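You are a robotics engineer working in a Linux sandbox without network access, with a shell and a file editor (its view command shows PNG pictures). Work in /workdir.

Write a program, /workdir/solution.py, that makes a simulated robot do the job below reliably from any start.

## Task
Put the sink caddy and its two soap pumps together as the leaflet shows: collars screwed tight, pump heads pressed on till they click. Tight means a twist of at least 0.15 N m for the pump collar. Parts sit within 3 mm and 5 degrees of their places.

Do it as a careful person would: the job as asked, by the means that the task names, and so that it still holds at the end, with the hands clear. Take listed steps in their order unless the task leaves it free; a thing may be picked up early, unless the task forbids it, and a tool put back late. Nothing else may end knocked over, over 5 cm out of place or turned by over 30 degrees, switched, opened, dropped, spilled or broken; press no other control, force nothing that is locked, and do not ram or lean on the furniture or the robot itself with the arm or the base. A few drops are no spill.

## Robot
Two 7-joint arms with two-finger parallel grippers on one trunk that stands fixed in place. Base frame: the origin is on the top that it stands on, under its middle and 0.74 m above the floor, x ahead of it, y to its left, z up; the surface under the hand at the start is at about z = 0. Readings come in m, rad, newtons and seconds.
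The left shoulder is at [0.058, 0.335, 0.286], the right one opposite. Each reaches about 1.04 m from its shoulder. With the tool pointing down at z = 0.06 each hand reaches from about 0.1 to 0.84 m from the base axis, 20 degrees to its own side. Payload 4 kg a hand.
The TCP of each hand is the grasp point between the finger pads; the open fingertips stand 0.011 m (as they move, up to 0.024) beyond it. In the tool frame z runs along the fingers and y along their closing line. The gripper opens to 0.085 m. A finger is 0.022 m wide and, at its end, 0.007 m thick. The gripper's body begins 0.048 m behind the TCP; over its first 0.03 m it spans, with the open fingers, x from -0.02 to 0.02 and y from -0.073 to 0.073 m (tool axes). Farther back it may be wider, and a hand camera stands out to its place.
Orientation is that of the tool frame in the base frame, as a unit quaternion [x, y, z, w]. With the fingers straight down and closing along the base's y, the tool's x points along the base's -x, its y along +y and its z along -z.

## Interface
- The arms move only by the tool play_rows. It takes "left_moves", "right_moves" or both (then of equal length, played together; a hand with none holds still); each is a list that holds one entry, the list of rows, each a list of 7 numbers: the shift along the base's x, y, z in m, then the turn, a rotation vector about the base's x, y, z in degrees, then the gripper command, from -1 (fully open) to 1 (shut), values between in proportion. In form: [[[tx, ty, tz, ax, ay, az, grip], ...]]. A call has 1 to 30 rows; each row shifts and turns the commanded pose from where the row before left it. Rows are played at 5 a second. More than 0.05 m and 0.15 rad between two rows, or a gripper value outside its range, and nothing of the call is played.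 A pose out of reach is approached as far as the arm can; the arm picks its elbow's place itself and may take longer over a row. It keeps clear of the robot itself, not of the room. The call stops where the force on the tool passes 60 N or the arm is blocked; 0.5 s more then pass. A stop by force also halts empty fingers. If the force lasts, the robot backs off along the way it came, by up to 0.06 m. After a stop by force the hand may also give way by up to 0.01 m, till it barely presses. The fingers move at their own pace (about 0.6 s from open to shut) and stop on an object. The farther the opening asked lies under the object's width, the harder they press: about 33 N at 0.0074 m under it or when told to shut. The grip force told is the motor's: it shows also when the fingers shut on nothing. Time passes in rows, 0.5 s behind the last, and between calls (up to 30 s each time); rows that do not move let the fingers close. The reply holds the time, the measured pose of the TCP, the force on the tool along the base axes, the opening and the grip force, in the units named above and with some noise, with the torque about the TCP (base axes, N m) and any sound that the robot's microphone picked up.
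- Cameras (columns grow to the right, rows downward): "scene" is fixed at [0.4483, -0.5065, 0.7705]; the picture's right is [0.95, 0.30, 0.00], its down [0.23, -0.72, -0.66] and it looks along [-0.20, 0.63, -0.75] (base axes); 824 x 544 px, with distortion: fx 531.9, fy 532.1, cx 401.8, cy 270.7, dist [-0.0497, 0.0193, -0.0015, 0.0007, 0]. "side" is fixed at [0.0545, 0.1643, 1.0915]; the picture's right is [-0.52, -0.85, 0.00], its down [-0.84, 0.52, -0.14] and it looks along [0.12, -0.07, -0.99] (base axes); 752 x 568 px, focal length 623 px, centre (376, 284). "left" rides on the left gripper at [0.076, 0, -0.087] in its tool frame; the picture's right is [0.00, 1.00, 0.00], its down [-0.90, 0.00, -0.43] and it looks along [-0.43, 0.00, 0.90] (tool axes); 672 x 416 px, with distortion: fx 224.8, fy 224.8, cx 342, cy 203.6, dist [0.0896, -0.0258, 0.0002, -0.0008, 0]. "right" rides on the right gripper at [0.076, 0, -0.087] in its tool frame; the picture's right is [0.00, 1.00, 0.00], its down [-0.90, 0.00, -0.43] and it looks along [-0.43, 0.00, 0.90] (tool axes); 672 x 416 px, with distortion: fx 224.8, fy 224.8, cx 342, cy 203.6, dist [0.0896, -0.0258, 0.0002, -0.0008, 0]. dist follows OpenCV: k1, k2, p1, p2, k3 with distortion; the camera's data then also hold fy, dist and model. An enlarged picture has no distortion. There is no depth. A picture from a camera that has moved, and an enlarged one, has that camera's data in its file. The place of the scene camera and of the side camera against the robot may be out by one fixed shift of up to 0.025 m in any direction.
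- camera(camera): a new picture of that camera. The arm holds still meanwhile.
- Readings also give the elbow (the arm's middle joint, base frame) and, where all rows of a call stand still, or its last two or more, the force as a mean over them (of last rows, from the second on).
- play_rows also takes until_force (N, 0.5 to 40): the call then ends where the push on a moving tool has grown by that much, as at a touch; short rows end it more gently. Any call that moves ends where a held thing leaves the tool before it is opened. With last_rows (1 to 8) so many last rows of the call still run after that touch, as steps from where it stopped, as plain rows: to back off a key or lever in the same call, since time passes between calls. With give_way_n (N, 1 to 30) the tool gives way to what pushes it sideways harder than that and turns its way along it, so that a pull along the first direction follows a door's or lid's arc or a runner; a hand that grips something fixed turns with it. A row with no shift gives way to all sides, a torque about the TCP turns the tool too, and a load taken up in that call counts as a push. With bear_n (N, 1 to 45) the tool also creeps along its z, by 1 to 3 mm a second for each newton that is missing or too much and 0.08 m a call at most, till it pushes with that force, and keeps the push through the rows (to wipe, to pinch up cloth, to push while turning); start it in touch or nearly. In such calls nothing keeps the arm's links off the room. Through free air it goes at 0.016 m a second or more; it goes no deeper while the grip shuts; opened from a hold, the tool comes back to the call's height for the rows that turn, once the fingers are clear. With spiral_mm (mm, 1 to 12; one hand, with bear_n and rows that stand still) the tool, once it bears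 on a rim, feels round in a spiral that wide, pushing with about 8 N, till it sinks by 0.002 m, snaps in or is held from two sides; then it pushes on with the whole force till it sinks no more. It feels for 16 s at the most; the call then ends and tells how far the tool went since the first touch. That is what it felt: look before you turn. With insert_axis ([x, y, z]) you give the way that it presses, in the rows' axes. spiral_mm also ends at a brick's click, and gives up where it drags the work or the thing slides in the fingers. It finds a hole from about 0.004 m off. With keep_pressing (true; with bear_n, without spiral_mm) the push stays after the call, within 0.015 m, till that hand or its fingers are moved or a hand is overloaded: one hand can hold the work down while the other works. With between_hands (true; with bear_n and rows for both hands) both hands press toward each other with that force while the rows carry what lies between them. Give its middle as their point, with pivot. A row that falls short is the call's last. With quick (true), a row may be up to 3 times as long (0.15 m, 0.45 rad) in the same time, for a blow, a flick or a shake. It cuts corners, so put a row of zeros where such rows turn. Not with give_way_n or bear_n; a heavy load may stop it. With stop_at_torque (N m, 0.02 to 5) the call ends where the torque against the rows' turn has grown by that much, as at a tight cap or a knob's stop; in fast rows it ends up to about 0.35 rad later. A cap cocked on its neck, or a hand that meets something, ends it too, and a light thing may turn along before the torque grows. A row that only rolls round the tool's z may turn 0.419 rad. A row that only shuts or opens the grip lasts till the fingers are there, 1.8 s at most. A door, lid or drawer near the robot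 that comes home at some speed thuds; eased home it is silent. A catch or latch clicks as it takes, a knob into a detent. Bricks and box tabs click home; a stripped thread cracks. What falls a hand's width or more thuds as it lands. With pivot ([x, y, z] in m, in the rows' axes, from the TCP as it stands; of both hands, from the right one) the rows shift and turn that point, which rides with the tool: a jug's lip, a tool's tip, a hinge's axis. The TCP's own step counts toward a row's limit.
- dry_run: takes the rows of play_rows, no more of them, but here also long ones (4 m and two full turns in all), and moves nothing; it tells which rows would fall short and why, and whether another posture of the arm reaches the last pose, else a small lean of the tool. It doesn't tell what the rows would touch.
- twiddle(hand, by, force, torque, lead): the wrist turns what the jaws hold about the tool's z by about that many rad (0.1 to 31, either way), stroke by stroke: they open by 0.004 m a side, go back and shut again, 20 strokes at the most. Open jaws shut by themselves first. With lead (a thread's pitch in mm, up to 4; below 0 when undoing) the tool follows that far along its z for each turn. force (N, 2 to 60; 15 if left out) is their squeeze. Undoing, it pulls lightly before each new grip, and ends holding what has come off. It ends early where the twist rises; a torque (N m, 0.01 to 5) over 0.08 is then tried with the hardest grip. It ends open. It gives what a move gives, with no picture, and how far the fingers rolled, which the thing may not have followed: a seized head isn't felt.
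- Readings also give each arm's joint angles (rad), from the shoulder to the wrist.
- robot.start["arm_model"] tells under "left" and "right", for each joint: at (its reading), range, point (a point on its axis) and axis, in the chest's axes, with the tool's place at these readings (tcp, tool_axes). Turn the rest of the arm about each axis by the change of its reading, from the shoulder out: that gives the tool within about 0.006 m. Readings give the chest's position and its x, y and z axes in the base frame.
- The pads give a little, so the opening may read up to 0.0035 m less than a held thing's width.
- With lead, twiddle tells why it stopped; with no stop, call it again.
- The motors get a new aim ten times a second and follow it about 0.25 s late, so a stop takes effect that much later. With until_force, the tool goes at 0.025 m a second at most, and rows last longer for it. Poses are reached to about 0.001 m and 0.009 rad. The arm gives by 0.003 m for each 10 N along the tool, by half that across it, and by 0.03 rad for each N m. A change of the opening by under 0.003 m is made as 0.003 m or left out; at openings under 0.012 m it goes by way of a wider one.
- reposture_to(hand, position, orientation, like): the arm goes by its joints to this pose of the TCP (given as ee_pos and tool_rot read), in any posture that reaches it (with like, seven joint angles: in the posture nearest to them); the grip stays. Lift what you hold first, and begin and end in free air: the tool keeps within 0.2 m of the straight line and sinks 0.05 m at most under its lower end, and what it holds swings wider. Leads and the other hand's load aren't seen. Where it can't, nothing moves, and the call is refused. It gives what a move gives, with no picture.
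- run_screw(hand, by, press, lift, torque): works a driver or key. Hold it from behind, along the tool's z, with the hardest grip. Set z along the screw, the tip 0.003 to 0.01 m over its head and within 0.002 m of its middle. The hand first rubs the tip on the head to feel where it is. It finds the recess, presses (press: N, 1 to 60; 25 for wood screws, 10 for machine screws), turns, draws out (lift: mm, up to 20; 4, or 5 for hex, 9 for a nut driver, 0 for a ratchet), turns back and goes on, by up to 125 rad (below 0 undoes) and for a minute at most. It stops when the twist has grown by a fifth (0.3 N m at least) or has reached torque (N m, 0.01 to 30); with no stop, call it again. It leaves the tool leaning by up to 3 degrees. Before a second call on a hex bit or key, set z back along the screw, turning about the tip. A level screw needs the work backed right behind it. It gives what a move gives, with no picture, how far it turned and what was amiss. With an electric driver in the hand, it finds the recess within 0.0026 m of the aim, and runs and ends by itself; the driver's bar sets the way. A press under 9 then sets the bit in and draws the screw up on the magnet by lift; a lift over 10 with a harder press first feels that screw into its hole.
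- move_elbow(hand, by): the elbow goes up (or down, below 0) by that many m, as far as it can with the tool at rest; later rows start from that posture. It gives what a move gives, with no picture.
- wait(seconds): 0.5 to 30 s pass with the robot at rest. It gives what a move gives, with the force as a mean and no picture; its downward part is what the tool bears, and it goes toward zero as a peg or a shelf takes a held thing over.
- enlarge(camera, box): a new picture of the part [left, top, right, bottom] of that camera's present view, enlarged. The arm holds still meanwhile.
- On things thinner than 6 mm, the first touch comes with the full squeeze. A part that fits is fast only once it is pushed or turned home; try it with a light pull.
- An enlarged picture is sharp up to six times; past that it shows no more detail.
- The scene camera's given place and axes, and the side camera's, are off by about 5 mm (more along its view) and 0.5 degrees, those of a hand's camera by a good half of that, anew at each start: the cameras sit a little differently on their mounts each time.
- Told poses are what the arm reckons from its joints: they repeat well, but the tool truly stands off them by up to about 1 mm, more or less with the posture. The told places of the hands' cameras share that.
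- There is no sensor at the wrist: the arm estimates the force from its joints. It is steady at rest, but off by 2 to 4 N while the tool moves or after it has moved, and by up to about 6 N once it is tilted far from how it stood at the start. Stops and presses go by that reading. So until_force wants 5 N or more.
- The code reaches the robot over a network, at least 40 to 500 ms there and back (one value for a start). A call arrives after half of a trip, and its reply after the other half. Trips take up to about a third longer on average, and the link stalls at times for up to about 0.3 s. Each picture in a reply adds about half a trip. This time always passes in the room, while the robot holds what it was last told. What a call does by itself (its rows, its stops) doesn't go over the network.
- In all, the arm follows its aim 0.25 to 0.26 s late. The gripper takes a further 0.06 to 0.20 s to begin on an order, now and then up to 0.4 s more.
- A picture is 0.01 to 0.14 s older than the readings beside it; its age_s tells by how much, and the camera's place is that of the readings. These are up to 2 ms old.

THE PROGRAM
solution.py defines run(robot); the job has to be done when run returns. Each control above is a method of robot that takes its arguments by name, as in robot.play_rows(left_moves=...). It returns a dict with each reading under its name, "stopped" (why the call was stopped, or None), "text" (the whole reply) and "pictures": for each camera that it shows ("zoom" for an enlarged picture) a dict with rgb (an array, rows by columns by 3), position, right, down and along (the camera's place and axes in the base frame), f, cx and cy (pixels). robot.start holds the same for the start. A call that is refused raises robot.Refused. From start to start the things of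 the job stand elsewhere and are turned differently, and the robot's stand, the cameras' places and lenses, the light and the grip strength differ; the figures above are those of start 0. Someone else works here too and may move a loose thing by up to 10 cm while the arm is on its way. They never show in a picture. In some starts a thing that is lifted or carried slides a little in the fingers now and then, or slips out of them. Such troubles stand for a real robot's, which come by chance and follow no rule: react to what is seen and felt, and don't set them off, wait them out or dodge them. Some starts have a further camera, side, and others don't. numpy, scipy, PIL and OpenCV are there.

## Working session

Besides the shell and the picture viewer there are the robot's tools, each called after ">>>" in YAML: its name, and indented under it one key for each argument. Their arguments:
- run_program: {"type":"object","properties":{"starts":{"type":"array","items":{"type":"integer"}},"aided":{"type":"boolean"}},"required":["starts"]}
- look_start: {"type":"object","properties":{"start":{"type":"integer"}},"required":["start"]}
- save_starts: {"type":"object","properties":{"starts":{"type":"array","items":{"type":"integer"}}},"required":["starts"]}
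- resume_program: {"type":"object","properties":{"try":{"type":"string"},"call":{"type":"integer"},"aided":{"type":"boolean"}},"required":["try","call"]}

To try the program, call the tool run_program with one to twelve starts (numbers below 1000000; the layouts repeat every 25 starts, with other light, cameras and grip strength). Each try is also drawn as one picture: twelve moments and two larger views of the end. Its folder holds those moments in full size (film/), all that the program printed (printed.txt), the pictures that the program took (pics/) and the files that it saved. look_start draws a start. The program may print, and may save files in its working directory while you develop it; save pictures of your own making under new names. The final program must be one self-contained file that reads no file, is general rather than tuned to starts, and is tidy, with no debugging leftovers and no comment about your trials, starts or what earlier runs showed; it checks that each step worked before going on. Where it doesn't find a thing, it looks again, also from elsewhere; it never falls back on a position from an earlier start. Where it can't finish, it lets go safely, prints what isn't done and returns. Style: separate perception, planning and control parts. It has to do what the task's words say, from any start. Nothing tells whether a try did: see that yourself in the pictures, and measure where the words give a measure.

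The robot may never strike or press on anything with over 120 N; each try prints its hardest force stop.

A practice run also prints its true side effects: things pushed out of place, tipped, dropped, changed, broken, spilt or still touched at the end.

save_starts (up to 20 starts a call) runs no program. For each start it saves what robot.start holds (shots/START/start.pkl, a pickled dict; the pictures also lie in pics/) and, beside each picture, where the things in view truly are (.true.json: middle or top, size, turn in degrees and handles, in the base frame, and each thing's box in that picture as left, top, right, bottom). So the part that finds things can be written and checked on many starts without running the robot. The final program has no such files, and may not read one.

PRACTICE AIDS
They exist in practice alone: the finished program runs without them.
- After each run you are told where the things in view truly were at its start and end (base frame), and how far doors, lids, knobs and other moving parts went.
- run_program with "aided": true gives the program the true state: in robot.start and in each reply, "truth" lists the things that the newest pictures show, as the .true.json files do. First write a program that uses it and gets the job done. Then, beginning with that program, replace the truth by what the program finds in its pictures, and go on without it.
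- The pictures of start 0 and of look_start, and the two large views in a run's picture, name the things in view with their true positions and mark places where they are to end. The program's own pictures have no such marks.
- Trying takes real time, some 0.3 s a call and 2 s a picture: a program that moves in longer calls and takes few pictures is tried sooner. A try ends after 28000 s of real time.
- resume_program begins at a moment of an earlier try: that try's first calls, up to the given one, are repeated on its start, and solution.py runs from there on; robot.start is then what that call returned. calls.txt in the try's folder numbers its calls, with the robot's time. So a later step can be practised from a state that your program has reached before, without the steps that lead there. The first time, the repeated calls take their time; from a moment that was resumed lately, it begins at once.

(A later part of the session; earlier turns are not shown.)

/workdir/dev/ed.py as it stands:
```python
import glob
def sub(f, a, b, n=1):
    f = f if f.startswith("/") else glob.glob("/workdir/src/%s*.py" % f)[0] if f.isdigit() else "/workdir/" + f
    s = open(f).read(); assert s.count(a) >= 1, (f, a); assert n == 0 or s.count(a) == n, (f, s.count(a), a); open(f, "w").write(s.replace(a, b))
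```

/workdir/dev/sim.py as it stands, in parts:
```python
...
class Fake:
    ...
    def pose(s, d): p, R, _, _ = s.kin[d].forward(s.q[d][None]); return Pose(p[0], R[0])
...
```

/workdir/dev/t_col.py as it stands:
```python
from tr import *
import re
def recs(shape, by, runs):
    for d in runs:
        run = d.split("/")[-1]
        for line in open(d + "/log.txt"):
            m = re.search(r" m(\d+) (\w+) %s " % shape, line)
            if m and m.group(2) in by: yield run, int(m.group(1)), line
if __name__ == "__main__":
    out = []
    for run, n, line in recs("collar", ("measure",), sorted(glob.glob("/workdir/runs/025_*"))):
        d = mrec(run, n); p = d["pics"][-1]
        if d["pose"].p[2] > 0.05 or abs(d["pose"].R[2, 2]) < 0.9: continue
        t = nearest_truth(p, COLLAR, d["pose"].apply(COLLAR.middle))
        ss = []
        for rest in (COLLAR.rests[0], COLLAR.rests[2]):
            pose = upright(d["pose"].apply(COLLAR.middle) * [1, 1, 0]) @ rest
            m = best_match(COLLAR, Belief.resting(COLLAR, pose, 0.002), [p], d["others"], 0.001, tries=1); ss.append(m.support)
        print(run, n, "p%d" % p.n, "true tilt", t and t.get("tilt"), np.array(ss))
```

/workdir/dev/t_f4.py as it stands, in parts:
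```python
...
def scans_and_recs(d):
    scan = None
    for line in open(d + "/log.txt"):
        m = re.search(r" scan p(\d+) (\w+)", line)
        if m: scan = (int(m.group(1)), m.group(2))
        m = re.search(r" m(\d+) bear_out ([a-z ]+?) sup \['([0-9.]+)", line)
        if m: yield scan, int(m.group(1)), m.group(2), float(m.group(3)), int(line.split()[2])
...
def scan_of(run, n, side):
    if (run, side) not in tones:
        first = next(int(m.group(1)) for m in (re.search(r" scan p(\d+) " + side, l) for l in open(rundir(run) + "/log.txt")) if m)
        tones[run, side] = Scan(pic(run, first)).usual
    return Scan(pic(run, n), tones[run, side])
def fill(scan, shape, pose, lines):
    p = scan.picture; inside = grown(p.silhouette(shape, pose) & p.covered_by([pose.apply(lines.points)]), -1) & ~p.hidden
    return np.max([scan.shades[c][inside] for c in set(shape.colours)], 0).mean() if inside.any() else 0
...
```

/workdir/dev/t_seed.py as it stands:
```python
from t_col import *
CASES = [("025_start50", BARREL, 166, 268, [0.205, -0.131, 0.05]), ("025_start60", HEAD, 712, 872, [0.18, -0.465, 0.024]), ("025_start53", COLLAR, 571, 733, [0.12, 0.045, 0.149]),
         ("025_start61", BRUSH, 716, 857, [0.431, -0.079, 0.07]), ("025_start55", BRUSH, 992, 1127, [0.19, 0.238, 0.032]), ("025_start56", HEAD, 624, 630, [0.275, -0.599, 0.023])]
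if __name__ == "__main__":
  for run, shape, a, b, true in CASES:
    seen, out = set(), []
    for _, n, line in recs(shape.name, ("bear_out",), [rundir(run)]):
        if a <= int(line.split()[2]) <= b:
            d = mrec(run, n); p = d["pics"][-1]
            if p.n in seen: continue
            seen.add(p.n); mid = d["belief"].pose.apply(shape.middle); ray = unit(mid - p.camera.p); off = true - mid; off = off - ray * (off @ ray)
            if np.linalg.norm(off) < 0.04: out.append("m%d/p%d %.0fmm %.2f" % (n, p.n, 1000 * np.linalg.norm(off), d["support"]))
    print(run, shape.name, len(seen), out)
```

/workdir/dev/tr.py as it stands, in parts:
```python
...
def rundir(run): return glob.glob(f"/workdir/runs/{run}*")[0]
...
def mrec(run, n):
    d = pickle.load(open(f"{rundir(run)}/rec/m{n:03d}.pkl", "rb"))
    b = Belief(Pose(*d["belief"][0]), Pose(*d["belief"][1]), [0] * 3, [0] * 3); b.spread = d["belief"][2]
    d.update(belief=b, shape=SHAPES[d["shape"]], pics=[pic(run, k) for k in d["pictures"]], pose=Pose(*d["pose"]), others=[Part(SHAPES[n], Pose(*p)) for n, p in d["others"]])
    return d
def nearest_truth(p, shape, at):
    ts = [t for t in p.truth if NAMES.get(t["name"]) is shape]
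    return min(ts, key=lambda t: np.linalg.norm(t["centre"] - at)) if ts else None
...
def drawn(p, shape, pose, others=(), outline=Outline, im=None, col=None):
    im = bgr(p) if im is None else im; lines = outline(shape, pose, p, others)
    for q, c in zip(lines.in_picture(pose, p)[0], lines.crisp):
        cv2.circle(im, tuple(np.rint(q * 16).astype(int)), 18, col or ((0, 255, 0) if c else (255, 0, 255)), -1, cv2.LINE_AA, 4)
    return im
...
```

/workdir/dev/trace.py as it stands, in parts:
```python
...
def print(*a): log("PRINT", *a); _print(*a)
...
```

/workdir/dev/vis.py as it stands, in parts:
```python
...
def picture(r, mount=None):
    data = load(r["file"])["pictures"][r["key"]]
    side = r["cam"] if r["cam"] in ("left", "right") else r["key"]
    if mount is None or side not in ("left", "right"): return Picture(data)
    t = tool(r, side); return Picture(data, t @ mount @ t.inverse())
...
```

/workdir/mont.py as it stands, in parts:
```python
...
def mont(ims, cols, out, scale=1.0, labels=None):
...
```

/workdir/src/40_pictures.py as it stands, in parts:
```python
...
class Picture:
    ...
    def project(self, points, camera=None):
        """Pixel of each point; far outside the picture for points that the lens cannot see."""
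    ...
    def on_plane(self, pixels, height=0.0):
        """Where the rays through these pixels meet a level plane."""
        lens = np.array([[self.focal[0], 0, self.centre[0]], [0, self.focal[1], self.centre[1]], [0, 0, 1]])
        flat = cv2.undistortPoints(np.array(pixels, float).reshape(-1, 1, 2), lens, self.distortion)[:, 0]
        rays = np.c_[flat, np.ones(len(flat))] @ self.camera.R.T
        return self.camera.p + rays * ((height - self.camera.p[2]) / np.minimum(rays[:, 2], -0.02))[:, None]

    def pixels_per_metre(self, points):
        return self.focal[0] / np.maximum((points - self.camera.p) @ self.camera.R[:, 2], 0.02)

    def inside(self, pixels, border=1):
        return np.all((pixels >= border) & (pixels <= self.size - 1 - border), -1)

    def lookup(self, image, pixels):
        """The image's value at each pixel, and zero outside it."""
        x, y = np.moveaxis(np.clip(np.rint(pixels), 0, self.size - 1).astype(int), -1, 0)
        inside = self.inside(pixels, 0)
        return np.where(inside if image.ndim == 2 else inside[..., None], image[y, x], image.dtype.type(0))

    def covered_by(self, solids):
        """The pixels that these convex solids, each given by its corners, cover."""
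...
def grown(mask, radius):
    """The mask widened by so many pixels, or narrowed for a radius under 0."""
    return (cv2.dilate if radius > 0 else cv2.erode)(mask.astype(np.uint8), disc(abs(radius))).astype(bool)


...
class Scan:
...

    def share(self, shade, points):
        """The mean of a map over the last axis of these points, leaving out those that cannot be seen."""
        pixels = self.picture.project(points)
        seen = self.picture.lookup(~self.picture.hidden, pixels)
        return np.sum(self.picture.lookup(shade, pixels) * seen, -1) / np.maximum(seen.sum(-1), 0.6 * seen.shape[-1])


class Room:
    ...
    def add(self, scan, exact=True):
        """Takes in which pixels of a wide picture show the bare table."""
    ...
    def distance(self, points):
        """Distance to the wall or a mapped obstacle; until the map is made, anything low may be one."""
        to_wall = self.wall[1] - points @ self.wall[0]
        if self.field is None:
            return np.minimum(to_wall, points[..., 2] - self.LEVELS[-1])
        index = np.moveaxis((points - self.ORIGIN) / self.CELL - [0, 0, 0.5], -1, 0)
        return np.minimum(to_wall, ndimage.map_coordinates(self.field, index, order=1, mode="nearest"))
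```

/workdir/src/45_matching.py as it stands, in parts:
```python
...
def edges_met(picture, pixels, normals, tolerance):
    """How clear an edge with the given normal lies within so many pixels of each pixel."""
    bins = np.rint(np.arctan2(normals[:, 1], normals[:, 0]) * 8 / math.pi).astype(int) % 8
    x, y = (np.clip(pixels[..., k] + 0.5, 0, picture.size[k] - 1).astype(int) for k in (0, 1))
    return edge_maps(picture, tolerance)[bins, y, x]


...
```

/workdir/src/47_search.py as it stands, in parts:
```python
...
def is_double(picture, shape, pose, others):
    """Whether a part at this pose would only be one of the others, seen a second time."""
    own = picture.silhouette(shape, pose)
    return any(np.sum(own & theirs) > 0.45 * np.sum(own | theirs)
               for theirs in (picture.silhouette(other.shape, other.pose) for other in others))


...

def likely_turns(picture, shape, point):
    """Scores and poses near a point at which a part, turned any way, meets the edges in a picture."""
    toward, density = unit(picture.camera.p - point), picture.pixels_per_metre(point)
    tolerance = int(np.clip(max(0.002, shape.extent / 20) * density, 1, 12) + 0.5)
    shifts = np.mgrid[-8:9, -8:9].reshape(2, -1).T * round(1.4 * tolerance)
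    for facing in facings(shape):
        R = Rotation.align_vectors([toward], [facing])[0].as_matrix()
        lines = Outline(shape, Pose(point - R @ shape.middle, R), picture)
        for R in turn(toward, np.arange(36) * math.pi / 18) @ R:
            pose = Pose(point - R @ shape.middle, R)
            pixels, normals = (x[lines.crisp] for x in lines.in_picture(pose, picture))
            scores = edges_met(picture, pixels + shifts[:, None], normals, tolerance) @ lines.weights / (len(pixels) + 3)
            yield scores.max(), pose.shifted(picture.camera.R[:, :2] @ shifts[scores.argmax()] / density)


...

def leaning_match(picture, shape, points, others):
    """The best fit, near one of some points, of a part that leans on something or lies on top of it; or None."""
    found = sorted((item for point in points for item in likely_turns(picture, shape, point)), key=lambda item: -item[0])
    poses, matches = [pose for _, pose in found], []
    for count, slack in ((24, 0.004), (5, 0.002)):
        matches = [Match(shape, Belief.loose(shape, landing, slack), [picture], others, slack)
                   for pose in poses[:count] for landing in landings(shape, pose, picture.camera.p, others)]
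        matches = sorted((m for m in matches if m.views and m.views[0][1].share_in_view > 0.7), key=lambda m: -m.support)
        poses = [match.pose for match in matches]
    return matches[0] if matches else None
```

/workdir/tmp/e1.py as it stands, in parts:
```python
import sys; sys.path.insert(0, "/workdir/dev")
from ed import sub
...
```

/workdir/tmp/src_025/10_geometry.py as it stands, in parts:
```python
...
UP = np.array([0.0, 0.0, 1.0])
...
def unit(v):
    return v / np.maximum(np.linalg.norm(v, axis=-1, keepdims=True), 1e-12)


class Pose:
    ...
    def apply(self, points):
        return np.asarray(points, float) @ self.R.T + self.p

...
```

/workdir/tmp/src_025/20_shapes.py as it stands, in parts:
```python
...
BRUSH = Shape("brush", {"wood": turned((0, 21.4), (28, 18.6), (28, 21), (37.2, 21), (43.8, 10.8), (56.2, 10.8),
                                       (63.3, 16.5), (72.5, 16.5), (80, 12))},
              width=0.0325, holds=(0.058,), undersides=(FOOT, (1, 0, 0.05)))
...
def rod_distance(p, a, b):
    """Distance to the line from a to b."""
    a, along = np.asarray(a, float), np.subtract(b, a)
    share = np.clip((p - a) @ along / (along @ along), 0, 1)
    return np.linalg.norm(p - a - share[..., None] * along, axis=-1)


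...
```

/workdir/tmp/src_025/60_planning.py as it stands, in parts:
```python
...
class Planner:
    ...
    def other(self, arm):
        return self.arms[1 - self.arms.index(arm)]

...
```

View /workdir/tmp/m1.png

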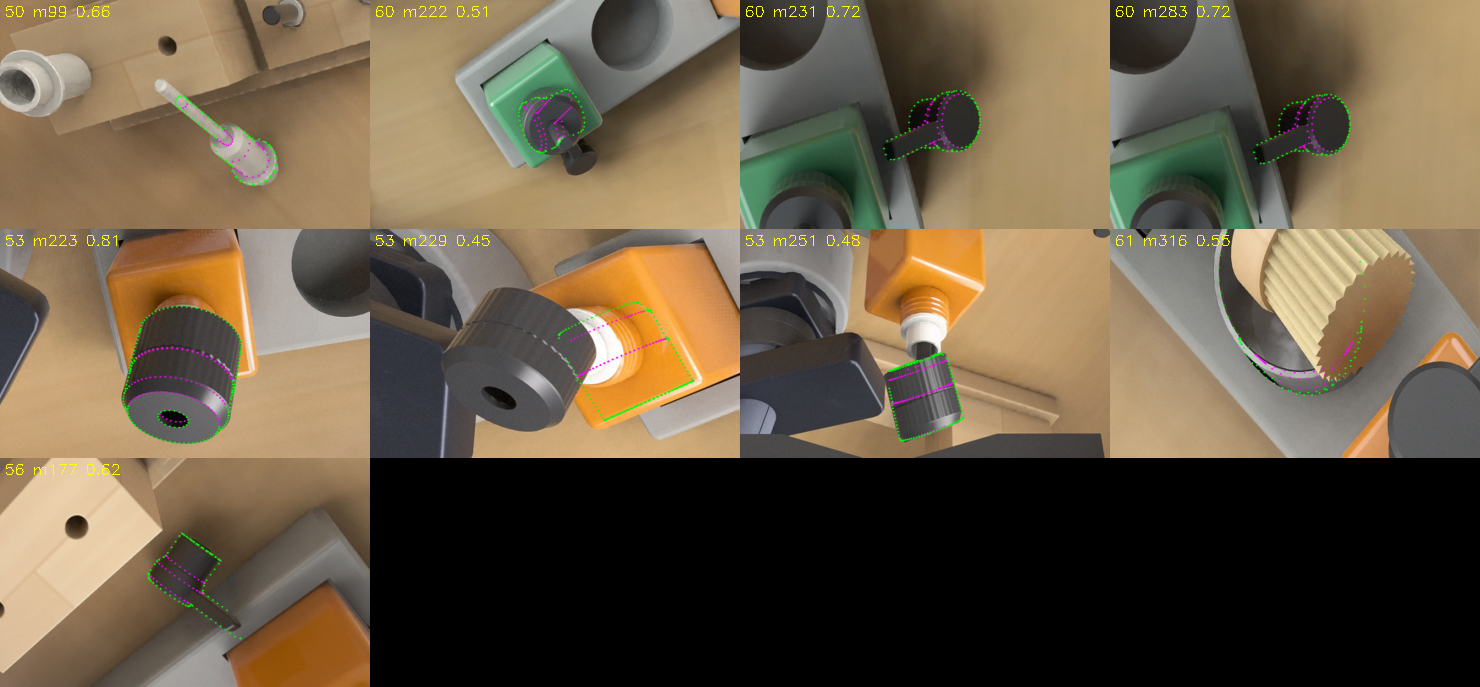

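```bash
cd /workdir; python3 - <<'EOF'
import sys; sys.path.insert(0, "/workdir/dev")
from ed import sub
sub("47", '''def likely_turns(picture, shape, point):
    """Scores and poses near a point at which a part, turned any way, meets the edges in a picture."""''', '''def masked_but_for(picture, scan, shape, others):
    """A close picture with all hidden but what has a shape's colours in the wide one and is none of the others."""
    theirs = [other.pose.apply(hull) for other in others
              for hull, colour in zip(other.shape.hulls, other.shape.colours) if colour in shape.colours]
    patches = (scan.shade_of(shape) > 0.4) & ~grown(scan.picture.covered_by(theirs), 2)
    grid = np.moveaxis(np.indices(picture.size), 0, -1).transpose(1, 0, 2)
    wanted = scan.picture.lookup(grown(patches, 2), scan.picture.project(picture.on_plane(grid)))
    masked = copy.copy(picture)
    masked.hidden = picture.hidden | ~wanted.reshape(picture.hidden.shape)
    return masked


def likely_turns(picture, masked, shape, point):
    """Scores and poses near a point at which a part, turned any way, meets the edges in the masked picture."""''')
sub("47", "edges_met(picture, pixels + shifts", "edges_met(masked, pixels + shifts")
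sub("47", '''def leaning_match(picture, shape, points, others):
    """The best fit, near one of some points, of a part that leans on something or lies on top of it; or None."""
    found = sorted((item for point in points for item in likely_turns(picture, shape, point)), key=lambda item: -item[0])
    poses, matches = [pose for _, pose in found], []
''', '''def leaning_match(picture, scan, shape, point, others):
    """The best fit, on the line of sight to a point, of a part that leans on something or lies on top of it; or None."""
    ray = picture.camera.p + (point - picture.camera.p) * 0.88 ** np.arange(6)[:, None]
    perches = [point] + [p for p in ray[1:] if any(0 < other.distance(p) < shape.extent for other in others)]
    masked = masked_but_for(picture, scan, shape, others)
    found = [item for perch in perches for item in likely_turns(picture, masked, shape, perch)]
    poses, matches = [pose for _, pose in sorted(found, key=lambda item: -item[0])], []
''')
sub("40", '''    def share(self, shade, points):''', '''    def shade_of(self, shape):
        return np.max([self.shades[colour] for colour in set(shape.colours)], 0)

    def share(self, shade, points):''')
EOF
cat > dev/t_lean.py <<'EOF'
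from t_seed import CASES
from t_f4 import *
import time
ims, labels = [], []
for run, shape, a, b, true in CASES:
    seen = set(); k = 0
    for scan, n, name, sup, call in scans_and_recs(rundir(run)):
        if a <= call <= b and name == shape.name:
            d = mrec(run, n); p = d["pics"][-1]
            if p.n in seen: continue
            seen.add(p.n); mid = d["belief"].pose.apply(shape.middle); ray = unit(mid - p.camera.p); off = true - mid; off = off - ray * (off @ ray)
            if np.linalg.norm(off) < 0.03 and len(seen) < 60:
                S = scan_of(run, *scan); t0 = time.time(); m = leaning_match(p, S, shape, mid, d["others"]); t = nearest_truth(p, shape, np.array(true))
                if not m: print(run[-2:], n, "none"); continue
                print(run[-2:], shape.name, "m%d/p%d seed off %.0f rest %.2f" % (n, p.n, 1000 * np.linalg.norm(off), d["support"]), "-> %.2f fill %.2f" % (m.support, fill(S, shape, m.pose, m.views[0][1])), 1000 * (m.pose.apply(shape.middle) - (t["centre"] if t else true)), "lean %.0f/%s" % (math.degrees(m.pose.lean), t and t.get("tilt")), "%.1fs" % (time.time() - t0))
                if k < 4 and (m.support > 0.45 or shape is BRUSH): ims.append(drawn(p, shape, m.pose, d["others"])); labels.append("%s m%d %.2f" % (run[-2:], n, m.support)); k += 1
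mont(ims, 4, "/workdir/tmp/m1.png", 0.55, labels)
EOF
cd dev; export OMP_NUM_THREADS=1; python3 t_lean.py
```

```text
50 barrel m99/p82 seed off 15 rest 0.28 -> 0.71 fill 0.95 [-0.32 -0.04  0.64] lean 148/147 1.9s
60 head m215/p184 seed off 9 rest 0.10 -> 0.41 fill 0.67 [ 61.17  10.17 131.43] lean 52/39 6.9s
60 head m222/p192 seed off 6 rest 0.18 -> 0.30 fill 0.75 [ 37.82   4.37 114.31] lean 159/39 6.5s
60 head m227/p197 seed off 8 rest 0.27 -> 0.31 fill 0.95 [-13.73  -4.83  -9.06] lean 71/39 13.2s
60 head m231/p202 seed off 16 rest 0.35 -> 0.72 fill 0.97 [-9.87 -3.66 -7.89] lean 38/39 7.5s
60 head m283/p206 seed off 16 rest 0.33 -> 0.72 fill 0.97 [-9.94 -3.58 -8.27] lean 38/39 6.8s
60 head m299/p225 seed off 17 rest 0.20 -> 0.78 fill 0.97 [-10.61  -3.05  -8.39] lean 38/39 2.8s
60 head m303/p229 seed off 14 rest 0.31 -> 0.74 fill 1.00 [-11.23  -3.5   -8.19] lean 35/39 2.8s
60 head m355/p234 seed off 15 rest 0.16 -> 0.57 fill 0.86 [-8.91 -4.74 -7.64] lean 39/39 7.6s
60 head m405/p236 seed off 12 rest 0.17 -> 0.59 fill 0.86 [-9.33 -3.89 -8.45] lean 39/39 8.6s
53 collar m223/p140 seed off 10 rest 0.36 -> 0.81 fill 0.91 [ 0.94 -1.44 -2.42] lean 33/33 5.4s
53 collar m224/p141 seed off 14 rest 0.25 -> 0.37 fill 0.92 [  6.9  -13.79 -21.  ] lean 33/33 4.7s
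53 229 none
53 235 none
53 241 none
53 242 none
53 245 none
53 collar m251/p173 seed off 22 rest 0.18 -> 0.48 fill 0.69 [-4.07 -9.61 -7.94] lean 141/33 3.1s
53 collar m267/p192 seed off 8 rest 0.43 -> 0.59 fill 0.87 [-2.97  2.36 -6.7 ] lean 35/33 3.5s
53 collar m272/p197 seed off 9 rest 0.28 -> 0.59 fill 0.86 [-3.03  2.4  -6.78] lean 35/33 3.9s
61 brush m293/p192 seed off 9 rest 0.19 -> 0.73 fill 0.75 [-1.81 -1.47 -1.26] lean 101/102 4.4s
61 brush m298/p198 seed off 9 rest 0.13 -> 0.37 fill 0.95 [-9.69  1.12 -6.31] lean 37/102 4.3s
61 brush m307/p209 seed off 9 rest 0.12 -> 0.44 fill 0.99 [-10.14   9.54 -23.79] lean 28/102 3.3s
61 brush m316/p220 seed off 19 rest 0.37 -> 0.37 fill 0.65 [-29.26  -1.01 -25.54] lean 22/102 3.9s
61 brush m321/p226 seed off 20 rest 0.35 -> 0.28 fill 0.17 [-18.74  47.48   6.48] lean 147/102 3.1s
61 brush m342/p252 seed off 25 rest 0.16 -> 0.42 fill 0.86 [-23.39  20.58   6.27] lean 118/102 4.8s
55 brush m329/p201 seed off 9 rest 0.30 -> 0.27 fill 0.46 [-11.55 -11.37  -0.36] lean 124/73 1.0s
55 brush m330/p202 seed off 4 rest 0.21 -> 0.37 fill 0.46 [-20.96 -24.15  11.66] lean 42/73 1.2s
55 brush m333/p206 seed off 28 rest 0.19 -> 0.60 fill 1.00 [ 0.3   1.17 -0.72] lean 73/73 1.0s
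55 brush m336/p210 seed off 2 rest 0.32 -> 0.68 fill 1.00 [ 0.57  1.2  -2.48] lean 75/73 1.2s
55 brush m337/p211 seed off 26 rest 0.19 -> 0.68 fill 1.00 [ 1.11  1.46 -0.38] lean 74/73 1.3s
55 brush m341/p216 seed off 27 rest 0.20 -> 0.29 fill 1.00 [14.53 15.48 13.84] lean 22/73 1.3s
55 brush m352/p230 seed off 22 rest 0.15 -> 0.67 fill 1.00 [ 1.13  0.58 -1.35] lean 73/73 1.4s
55 brush m357/p236 seed off 27 rest 0.16 -> 0.61 fill 0.96 [ 0.12 -0.53  0.01] lean 72/73 1.4s
55 brush m368/p250 seed off 16 rest 0.30 -> 0.60 fill 1.00 [ 2.05  2.75 -1.34] lean 74/73 1.3s
56 head m177/p139 seed off 13 rest 0.53 -> 0.62 fill 0.82 [ 3.76 -7.88 -8.91] lean 77/82 8.7s
```

View /workdir/tmp/m1.png

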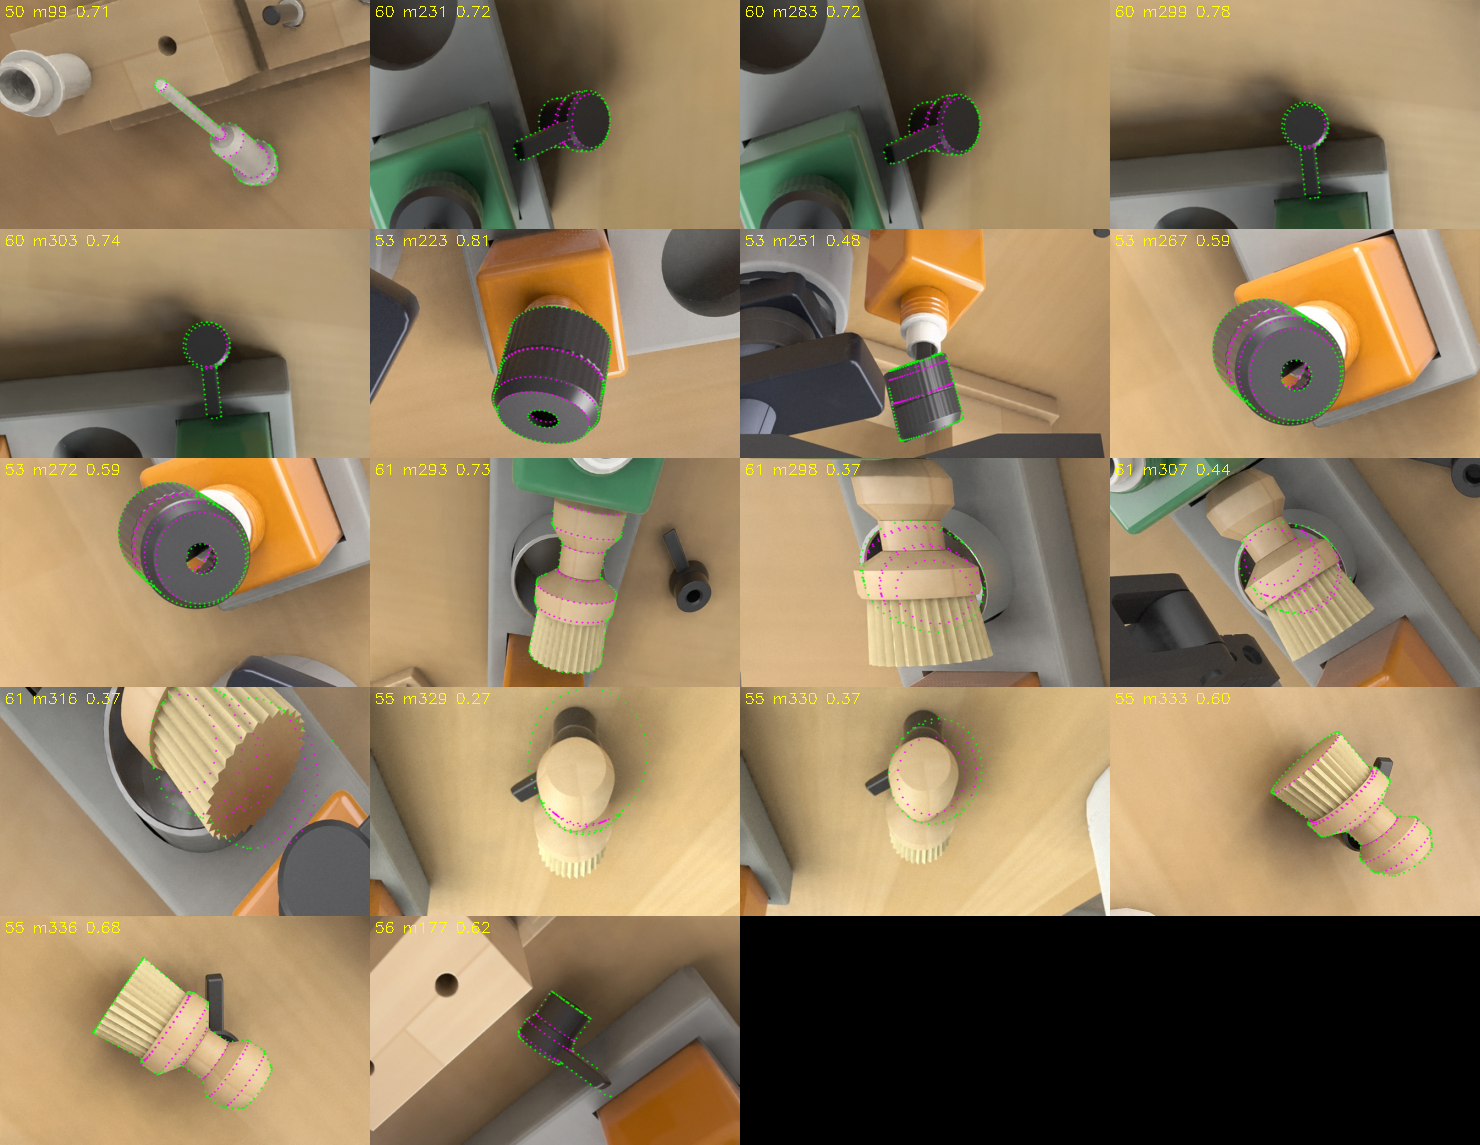

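```bash
cd /workdir; cat > dev/t_lean2.py <<'EOF'
from t_f4 import *
import random, time
random.seed(1); items = {}
for dd in sorted(glob.glob("/workdir/runs/025_*")):
    for scan, n, name, sup, call in scans_and_recs(dd):
        if call > 110 and sup < 0.45 and name not in ("stand", "caddy", "spring"): items.setdefault(name.split()[-1], []).append((dd.split("/")[-1], scan, n))
ims, labels = [], []
for name, its in items.items():
    random.shuffle(its); out = []; seen = set()
    for run, scan, n in its:
        d = mrec(run, n); p, shape = d["pics"][-1], d["shape"]; mid = d["belief"].pose.apply(shape.middle)
        if (run, p.n) in seen or len(out) >= 30: continue
        seen.add((run, p.n)); S = scan_of(run, *scan); m = leaning_match(p, S, shape, mid, d["others"])
        if not m: out.append((0, 0)); continue
        t = nearest_truth(p, shape, m.pose.apply(shape.middle))
        if t and np.linalg.norm(t["centre"] - m.pose.apply(shape.middle)) < 0.02 and not is_double(p, shape, m.pose, d["others"]): continue
        f = fill(S, shape, m.pose, m.views[0][1]); dbl = is_double(p, shape, m.pose, d["others"])
        out.append((round(float(m.support), 2), round(float(f), 2), dbl, run[-2:], n))
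        if m.support > 0.53: ims.append(drawn(p, shape, m.pose, d["others"])); labels.append("%s m%d %.2f %.2f" % (run[-2:], n, m.support, f))
    print(name, len(out), sorted(out, reverse=True)[:5], flush=True)
if ims: mont(ims, 4, "/workdir/tmp/m2.png", 0.5, labels)
EOF
cd dev; export OMP_NUM_THREADS=1; (python3 t_lean2.py > ../tmp/lean2.txt 2>&1 &) ; sleep 8; cat ../src/70_control.py
```

```text
# ======================================================================================
# Control: one arm
# ======================================================================================

class OutOfReach(Trouble):
    """The arm did not get to where it was sent."""


class Slipped(Trouble):
    """The held part left the fingers."""


class Arm:
    """Drives one arm and keeps track of its readings and of what it holds."""

    FELL_SHORT = "it fell short of its aim"

    def __init__(self, robot, side):
        self.robot, self.side = robot, side
        self.kinematics = Kinematics(robot.start, side)
        self.held = self.in_hand = self.span = None
        self.squeeze, self.sounds, self.swaying = -1.0, "", False
        self.read(robot.start)

    def read(self, reply):
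        reading = {key[len(self.side) + 1:]: value for key, value in reply.items() if key.startswith(self.side)}
        self.pose = Pose(reading["ee_pos"], Rotation.from_quat(reading["tool_rot"]).as_matrix())
        self.joints, self.opening = np.array(reading["joint angles"]), reading["gripper_width"]
        self.sounds += "".join(line for line in reply["text"].splitlines() if line.startswith("heard"))
        if self.held and self.opening < self.span - 0.005:
            name = self.let_go().shape.name
            raise Slipped(f"the {name} slipped out of the {self.side} hand")
        return reply

    @property
    def carried(self):
        """The pose of the held part."""
        return self.pose @ self.in_hand

    @property
    def load(self):
        """The corners of the held part in the tool frame."""
        return self.in_hand.apply(self.held.shape.corners) if self.held else None

    def let_go(self):
        """Notes that the part is no longer held, and where it was last."""
        part, self.held = self.held, None
        part.pose = self.carried
        return part

    def rows_through(self, poses, step):
        rows, last = [], self.pose
        for pose in poses:
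            shift, spin = last.step_to(pose)
            count = max(1, math.ceil(max(np.linalg.norm(shift) / step, np.linalg.norm(spin) / min(0.14, 8 * step))))
            rows += [[*(shift / count).tolist(), *np.degrees(spin / count).tolist(), self.squeeze]] * count
            last = pose
        return rows

    def play(self, rows, **options):
        """Plays rows and tells why they did not get to their end, if they did not."""
        for first in range(0, len(rows), 30):
            batch, aim = rows[first:first + 30], self.pose
            for row in batch:
                aim = Pose(aim.p + row[:3], Rotation.from_rotvec(row[3:6], degrees=True).as_matrix() @ aim.R)
            self.swaying = np.abs(np.array(batch)[-2:, :6]).max() > 1e-6
            reply = self.read(self.robot.play_rows(**{self.side + "_moves": [batch]}, **options))
            shift, spin = self.pose.step_to(aim)
            if reply["stopped"] or np.linalg.norm(shift) > 0.006 or np.linalg.norm(spin) > 0.05:
                return reply["stopped"] or self.FELL_SHORT
        return None

    def move(self, *poses, step=0.03):
        """Straight moves through free air."""
        stopped = self.play(self.rows_through(poses, step))
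        if stopped == self.FELL_SHORT and math.dist(self.pose.p, poses[-1].p) < 0.02:
            stopped = self.play(self.rows_through(poses[-1:], step))
        if stopped:
            raise OutOfReach(f"the {self.side} arm was stopped: {stopped}")

    def settle(self, goal):
        """A straight move that is then put right, to end exactly at the goal."""
        for _ in range(3):
            shift, spin = self.pose.step_to(goal)
            if np.linalg.norm(shift) > 0.0003 or np.linalg.norm(spin) > 0.004:
                self.move(goal, goal, goal, step=0.02)

    def steady(self):
        """Lets the arm come to rest; a move's last reading is taken a little before that."""
        if self.swaying:
            self.rest(0.5)

    def follow(self, corners, goal):
        """Follows a path that is straight in the joints between its corners.

        Rows lead only the tool, so a stretch on which the elbow would stray is gone by the joints."""
        ends = [a + (b - a) * (k + 1) / count for a, b in zip(corners, corners[1:])
                for count in [1 + int(abs(b[0] - a[0]) / 1.3)] for k in range(count)]
        for end in ends:
            path = np.linspace(self.joints, end, 40)
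            p, R, _, _ = self.kinematics.forward(path)
            last = goal if end is ends[-1] else Pose(p[-1], R[-1])
            if self.kinematics.drift(path) < 0.35 or not self.reposture(last, end):
                spin = Rotation.from_matrix(R[1:] @ R[:-1].transpose(0, 2, 1)).magnitude()
                effort = np.r_[0, np.cumsum(np.maximum(np.linalg.norm(np.diff(p, axis=0), axis=1) / 0.04, spin / 0.13))]
                shares = np.interp(np.linspace(0, effort[-1], math.ceil(effort[-1]) + 2)[1:], effort, np.linspace(0, 1, 40))
                p, R, _, _ = self.kinematics.forward(path[0] + shares[:, None] * (end - path[0]))
                self.move(*(Pose(*pose) for pose in zip(p[:-1], R[:-1])), last, step=0.048)

    def reposture(self, goal, joints):
        """Goes to a pose by the joints; tells whether the robot took that on."""
        try:
            reply = self.robot.reposture_to(hand=self.side, position=goal.p.tolist(), like=joints.tolist(),
                                            orientation=Rotation.from_matrix(goal.R).as_quat().tolist())
        except self.robot.Refused:
            return False
        self.swaying = True
        if self.read(reply)["stopped"] or np.linalg.norm(self.pose.p - goal.p) > 0.012:
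            raise OutOfReach(f"the {self.side} arm was stopped on its way: {reply['stopped']}")
        return True

    def feel(self, *poses, force=6.0, step=0.0025):
        """Moves until the tool touches something; tells whether it did."""
        return self.play(self.rows_through(poses, step), until_force=force) is not None

    def wiggle_in(self):
        """Bears down on a rim and feels round for the way in."""
        self.play([[0, 0, 0, 0, 0, 0, self.squeeze]] * 2, bear_n=8, spiral_mm=3, insert_axis=[0, 0, -1])

    def roll(self, angle):
        """Turns the hand about its own axis."""
        count = 1 + int(abs(angle) / 0.4)
        stopped = self.play([[0, 0, 0, *np.degrees(self.pose.R[:, 2] * angle / count).tolist(), self.squeeze]] * count)
        if stopped:
            raise OutOfReach(f"the {self.side} hand could not turn: {stopped}")

    def twist(self, angle, torque, lead):
        """Turns what is between the fingers and ends open. Gives how far they rolled and why they stopped."""
        reply = self.read(self.robot.twiddle(hand=self.side, by=angle, force=15, torque=torque, lead=lead))
        self.squeeze = self.command_for(self.opening)
        return reply["fingers rolled"], reply["stopped"]

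    @staticmethod
    def command_for(opening):
        return float(np.clip(1 - 2 * opening / WIDEST_OPENING, -1, 1))

    def set_opening(self, opening):
        if self.squeeze != self.command_for(opening):
            self.squeeze = self.command_for(opening)
            self.play([[0, 0, 0, 0, 0, 0, self.squeeze]])

    def rest(self, seconds):
        self.swaying = False
        self.read(self.robot.wait(seconds=seconds))
```

```bash
cd /workdir; cat tmp/lean2.txt; cat > dev/t_lean3.py <<'EOF'
from t_seed import CASES
from t_f4 import *
def patches_of(scan, shape, others):
    theirs = [other.pose.apply(hull) for other in others for hull, colour in zip(other.shape.hulls, other.shape.colours) if colour in shape.colours]
    return (scan.shade_of(shape) > 0.4) & ~grown(scan.picture.covered_by(theirs), 2) & ~scan.picture.hidden
def peaks(scan, shape, others, near):
    picture = scan.picture; radius = 0.35 * shape.extent * picture.pixels_per_metre(near * [1, 1, 0])
    patches = patches_of(scan, shape, others).astype(np.float32)
    blob = np.subtract(*(cv2.GaussianBlur(patches, (0, 0), k * radius) for k in (1, 2.5)))
    pixels = np.argwhere((blob == ndimage.maximum_filter(blob, int(4 * radius))) & (blob > 0.05))[:, ::-1]
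    if not len(pixels): return []
    points = picture.on_plane(pixels, 0.015)
    off = np.array([rod_distance(near * [1, 1, 0] + UP * 0.04, picture.camera.p, p) for p in points])
    return points[np.argsort(-picture.lookup(blob, pixels) * np.exp(-off / 0.15))][off[np.argsort(-picture.lookup(blob, pixels) * np.exp(-off / 0.15))] < 0.35]
ims = []
for run, shape, a, b, true in CASES:
    others, scans = {}, []
    for scan, n, name, sup, call in scans_and_recs(rundir(run)):
        if a <= call <= b:
            for o in mrec(run, n)["others"]: others[o.shape.name, tuple(o.pose.p.round(2))] = o
            if scan not in scans: scans.append(scan)
    out = []
    for scan in scans:
        S = scan_of(run, *scan); px = S.picture.project(np.array(true))
        if not S.picture.inside(px, 5) or S.picture.lookup(S.picture.hidden, px): continue
        pts = peaks(S, shape, list(others.values()), np.array(true) + [0.05, 0.04, 0])
        offs = [1000 * rod_distance(np.array(true), S.picture.camera.p, S.picture.camera.p + 1.5 * (p - S.picture.camera.p)) for p in pts]
        out.append("%d/%d:%.0f" % (np.argmin(offs), len(offs), min(offs)) if offs else "-")
    print(run, shape.name, out)
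EOF
cd dev; export OMP_NUM_THREADS=1; python3 t_lean3.py
```

```text
barrel 30 [(0.45, 0.77, False, '60', 103), (0.42, 0.69, False, '50', 118), (0.41, 0.7, False, '50', 117), (0.39, 0.77, False, '50', 107), (0.36, 0.99, False, '50', 140)]
025_start50 barrel ['0/20:14', '0/17:12', '0/18:6', '0/12:12', '1/4:74', '0/11:99', '0/10:24', '4/8:42', '1/6:22']
025_start60 head ['0/19:88', '1/25:29', '0/28:3', '0/19:23', '0/7:15', '0/16:13', '0/12:28', '3/5:23', '0/15:44', '0/12:10']
025_start53 collar ['4/37:14', '2/7:13', '9/25:13', '3/28:13', '3/31:15']
025_start61 brush ['0/8:14', '0/16:25', '0/24:13', '1/15:18', '0/31:15', '0/5:19', '9/13:28']
025_start55 brush ['1/18:15', '0/21:31', '0/43:10', '0/33:26', '0/25:35', '0/42:17', '0/22:25', '0/18:36', '1/9:42', '0/15:37', '2/18:29']
025_start56 head ['1/19:5']
```

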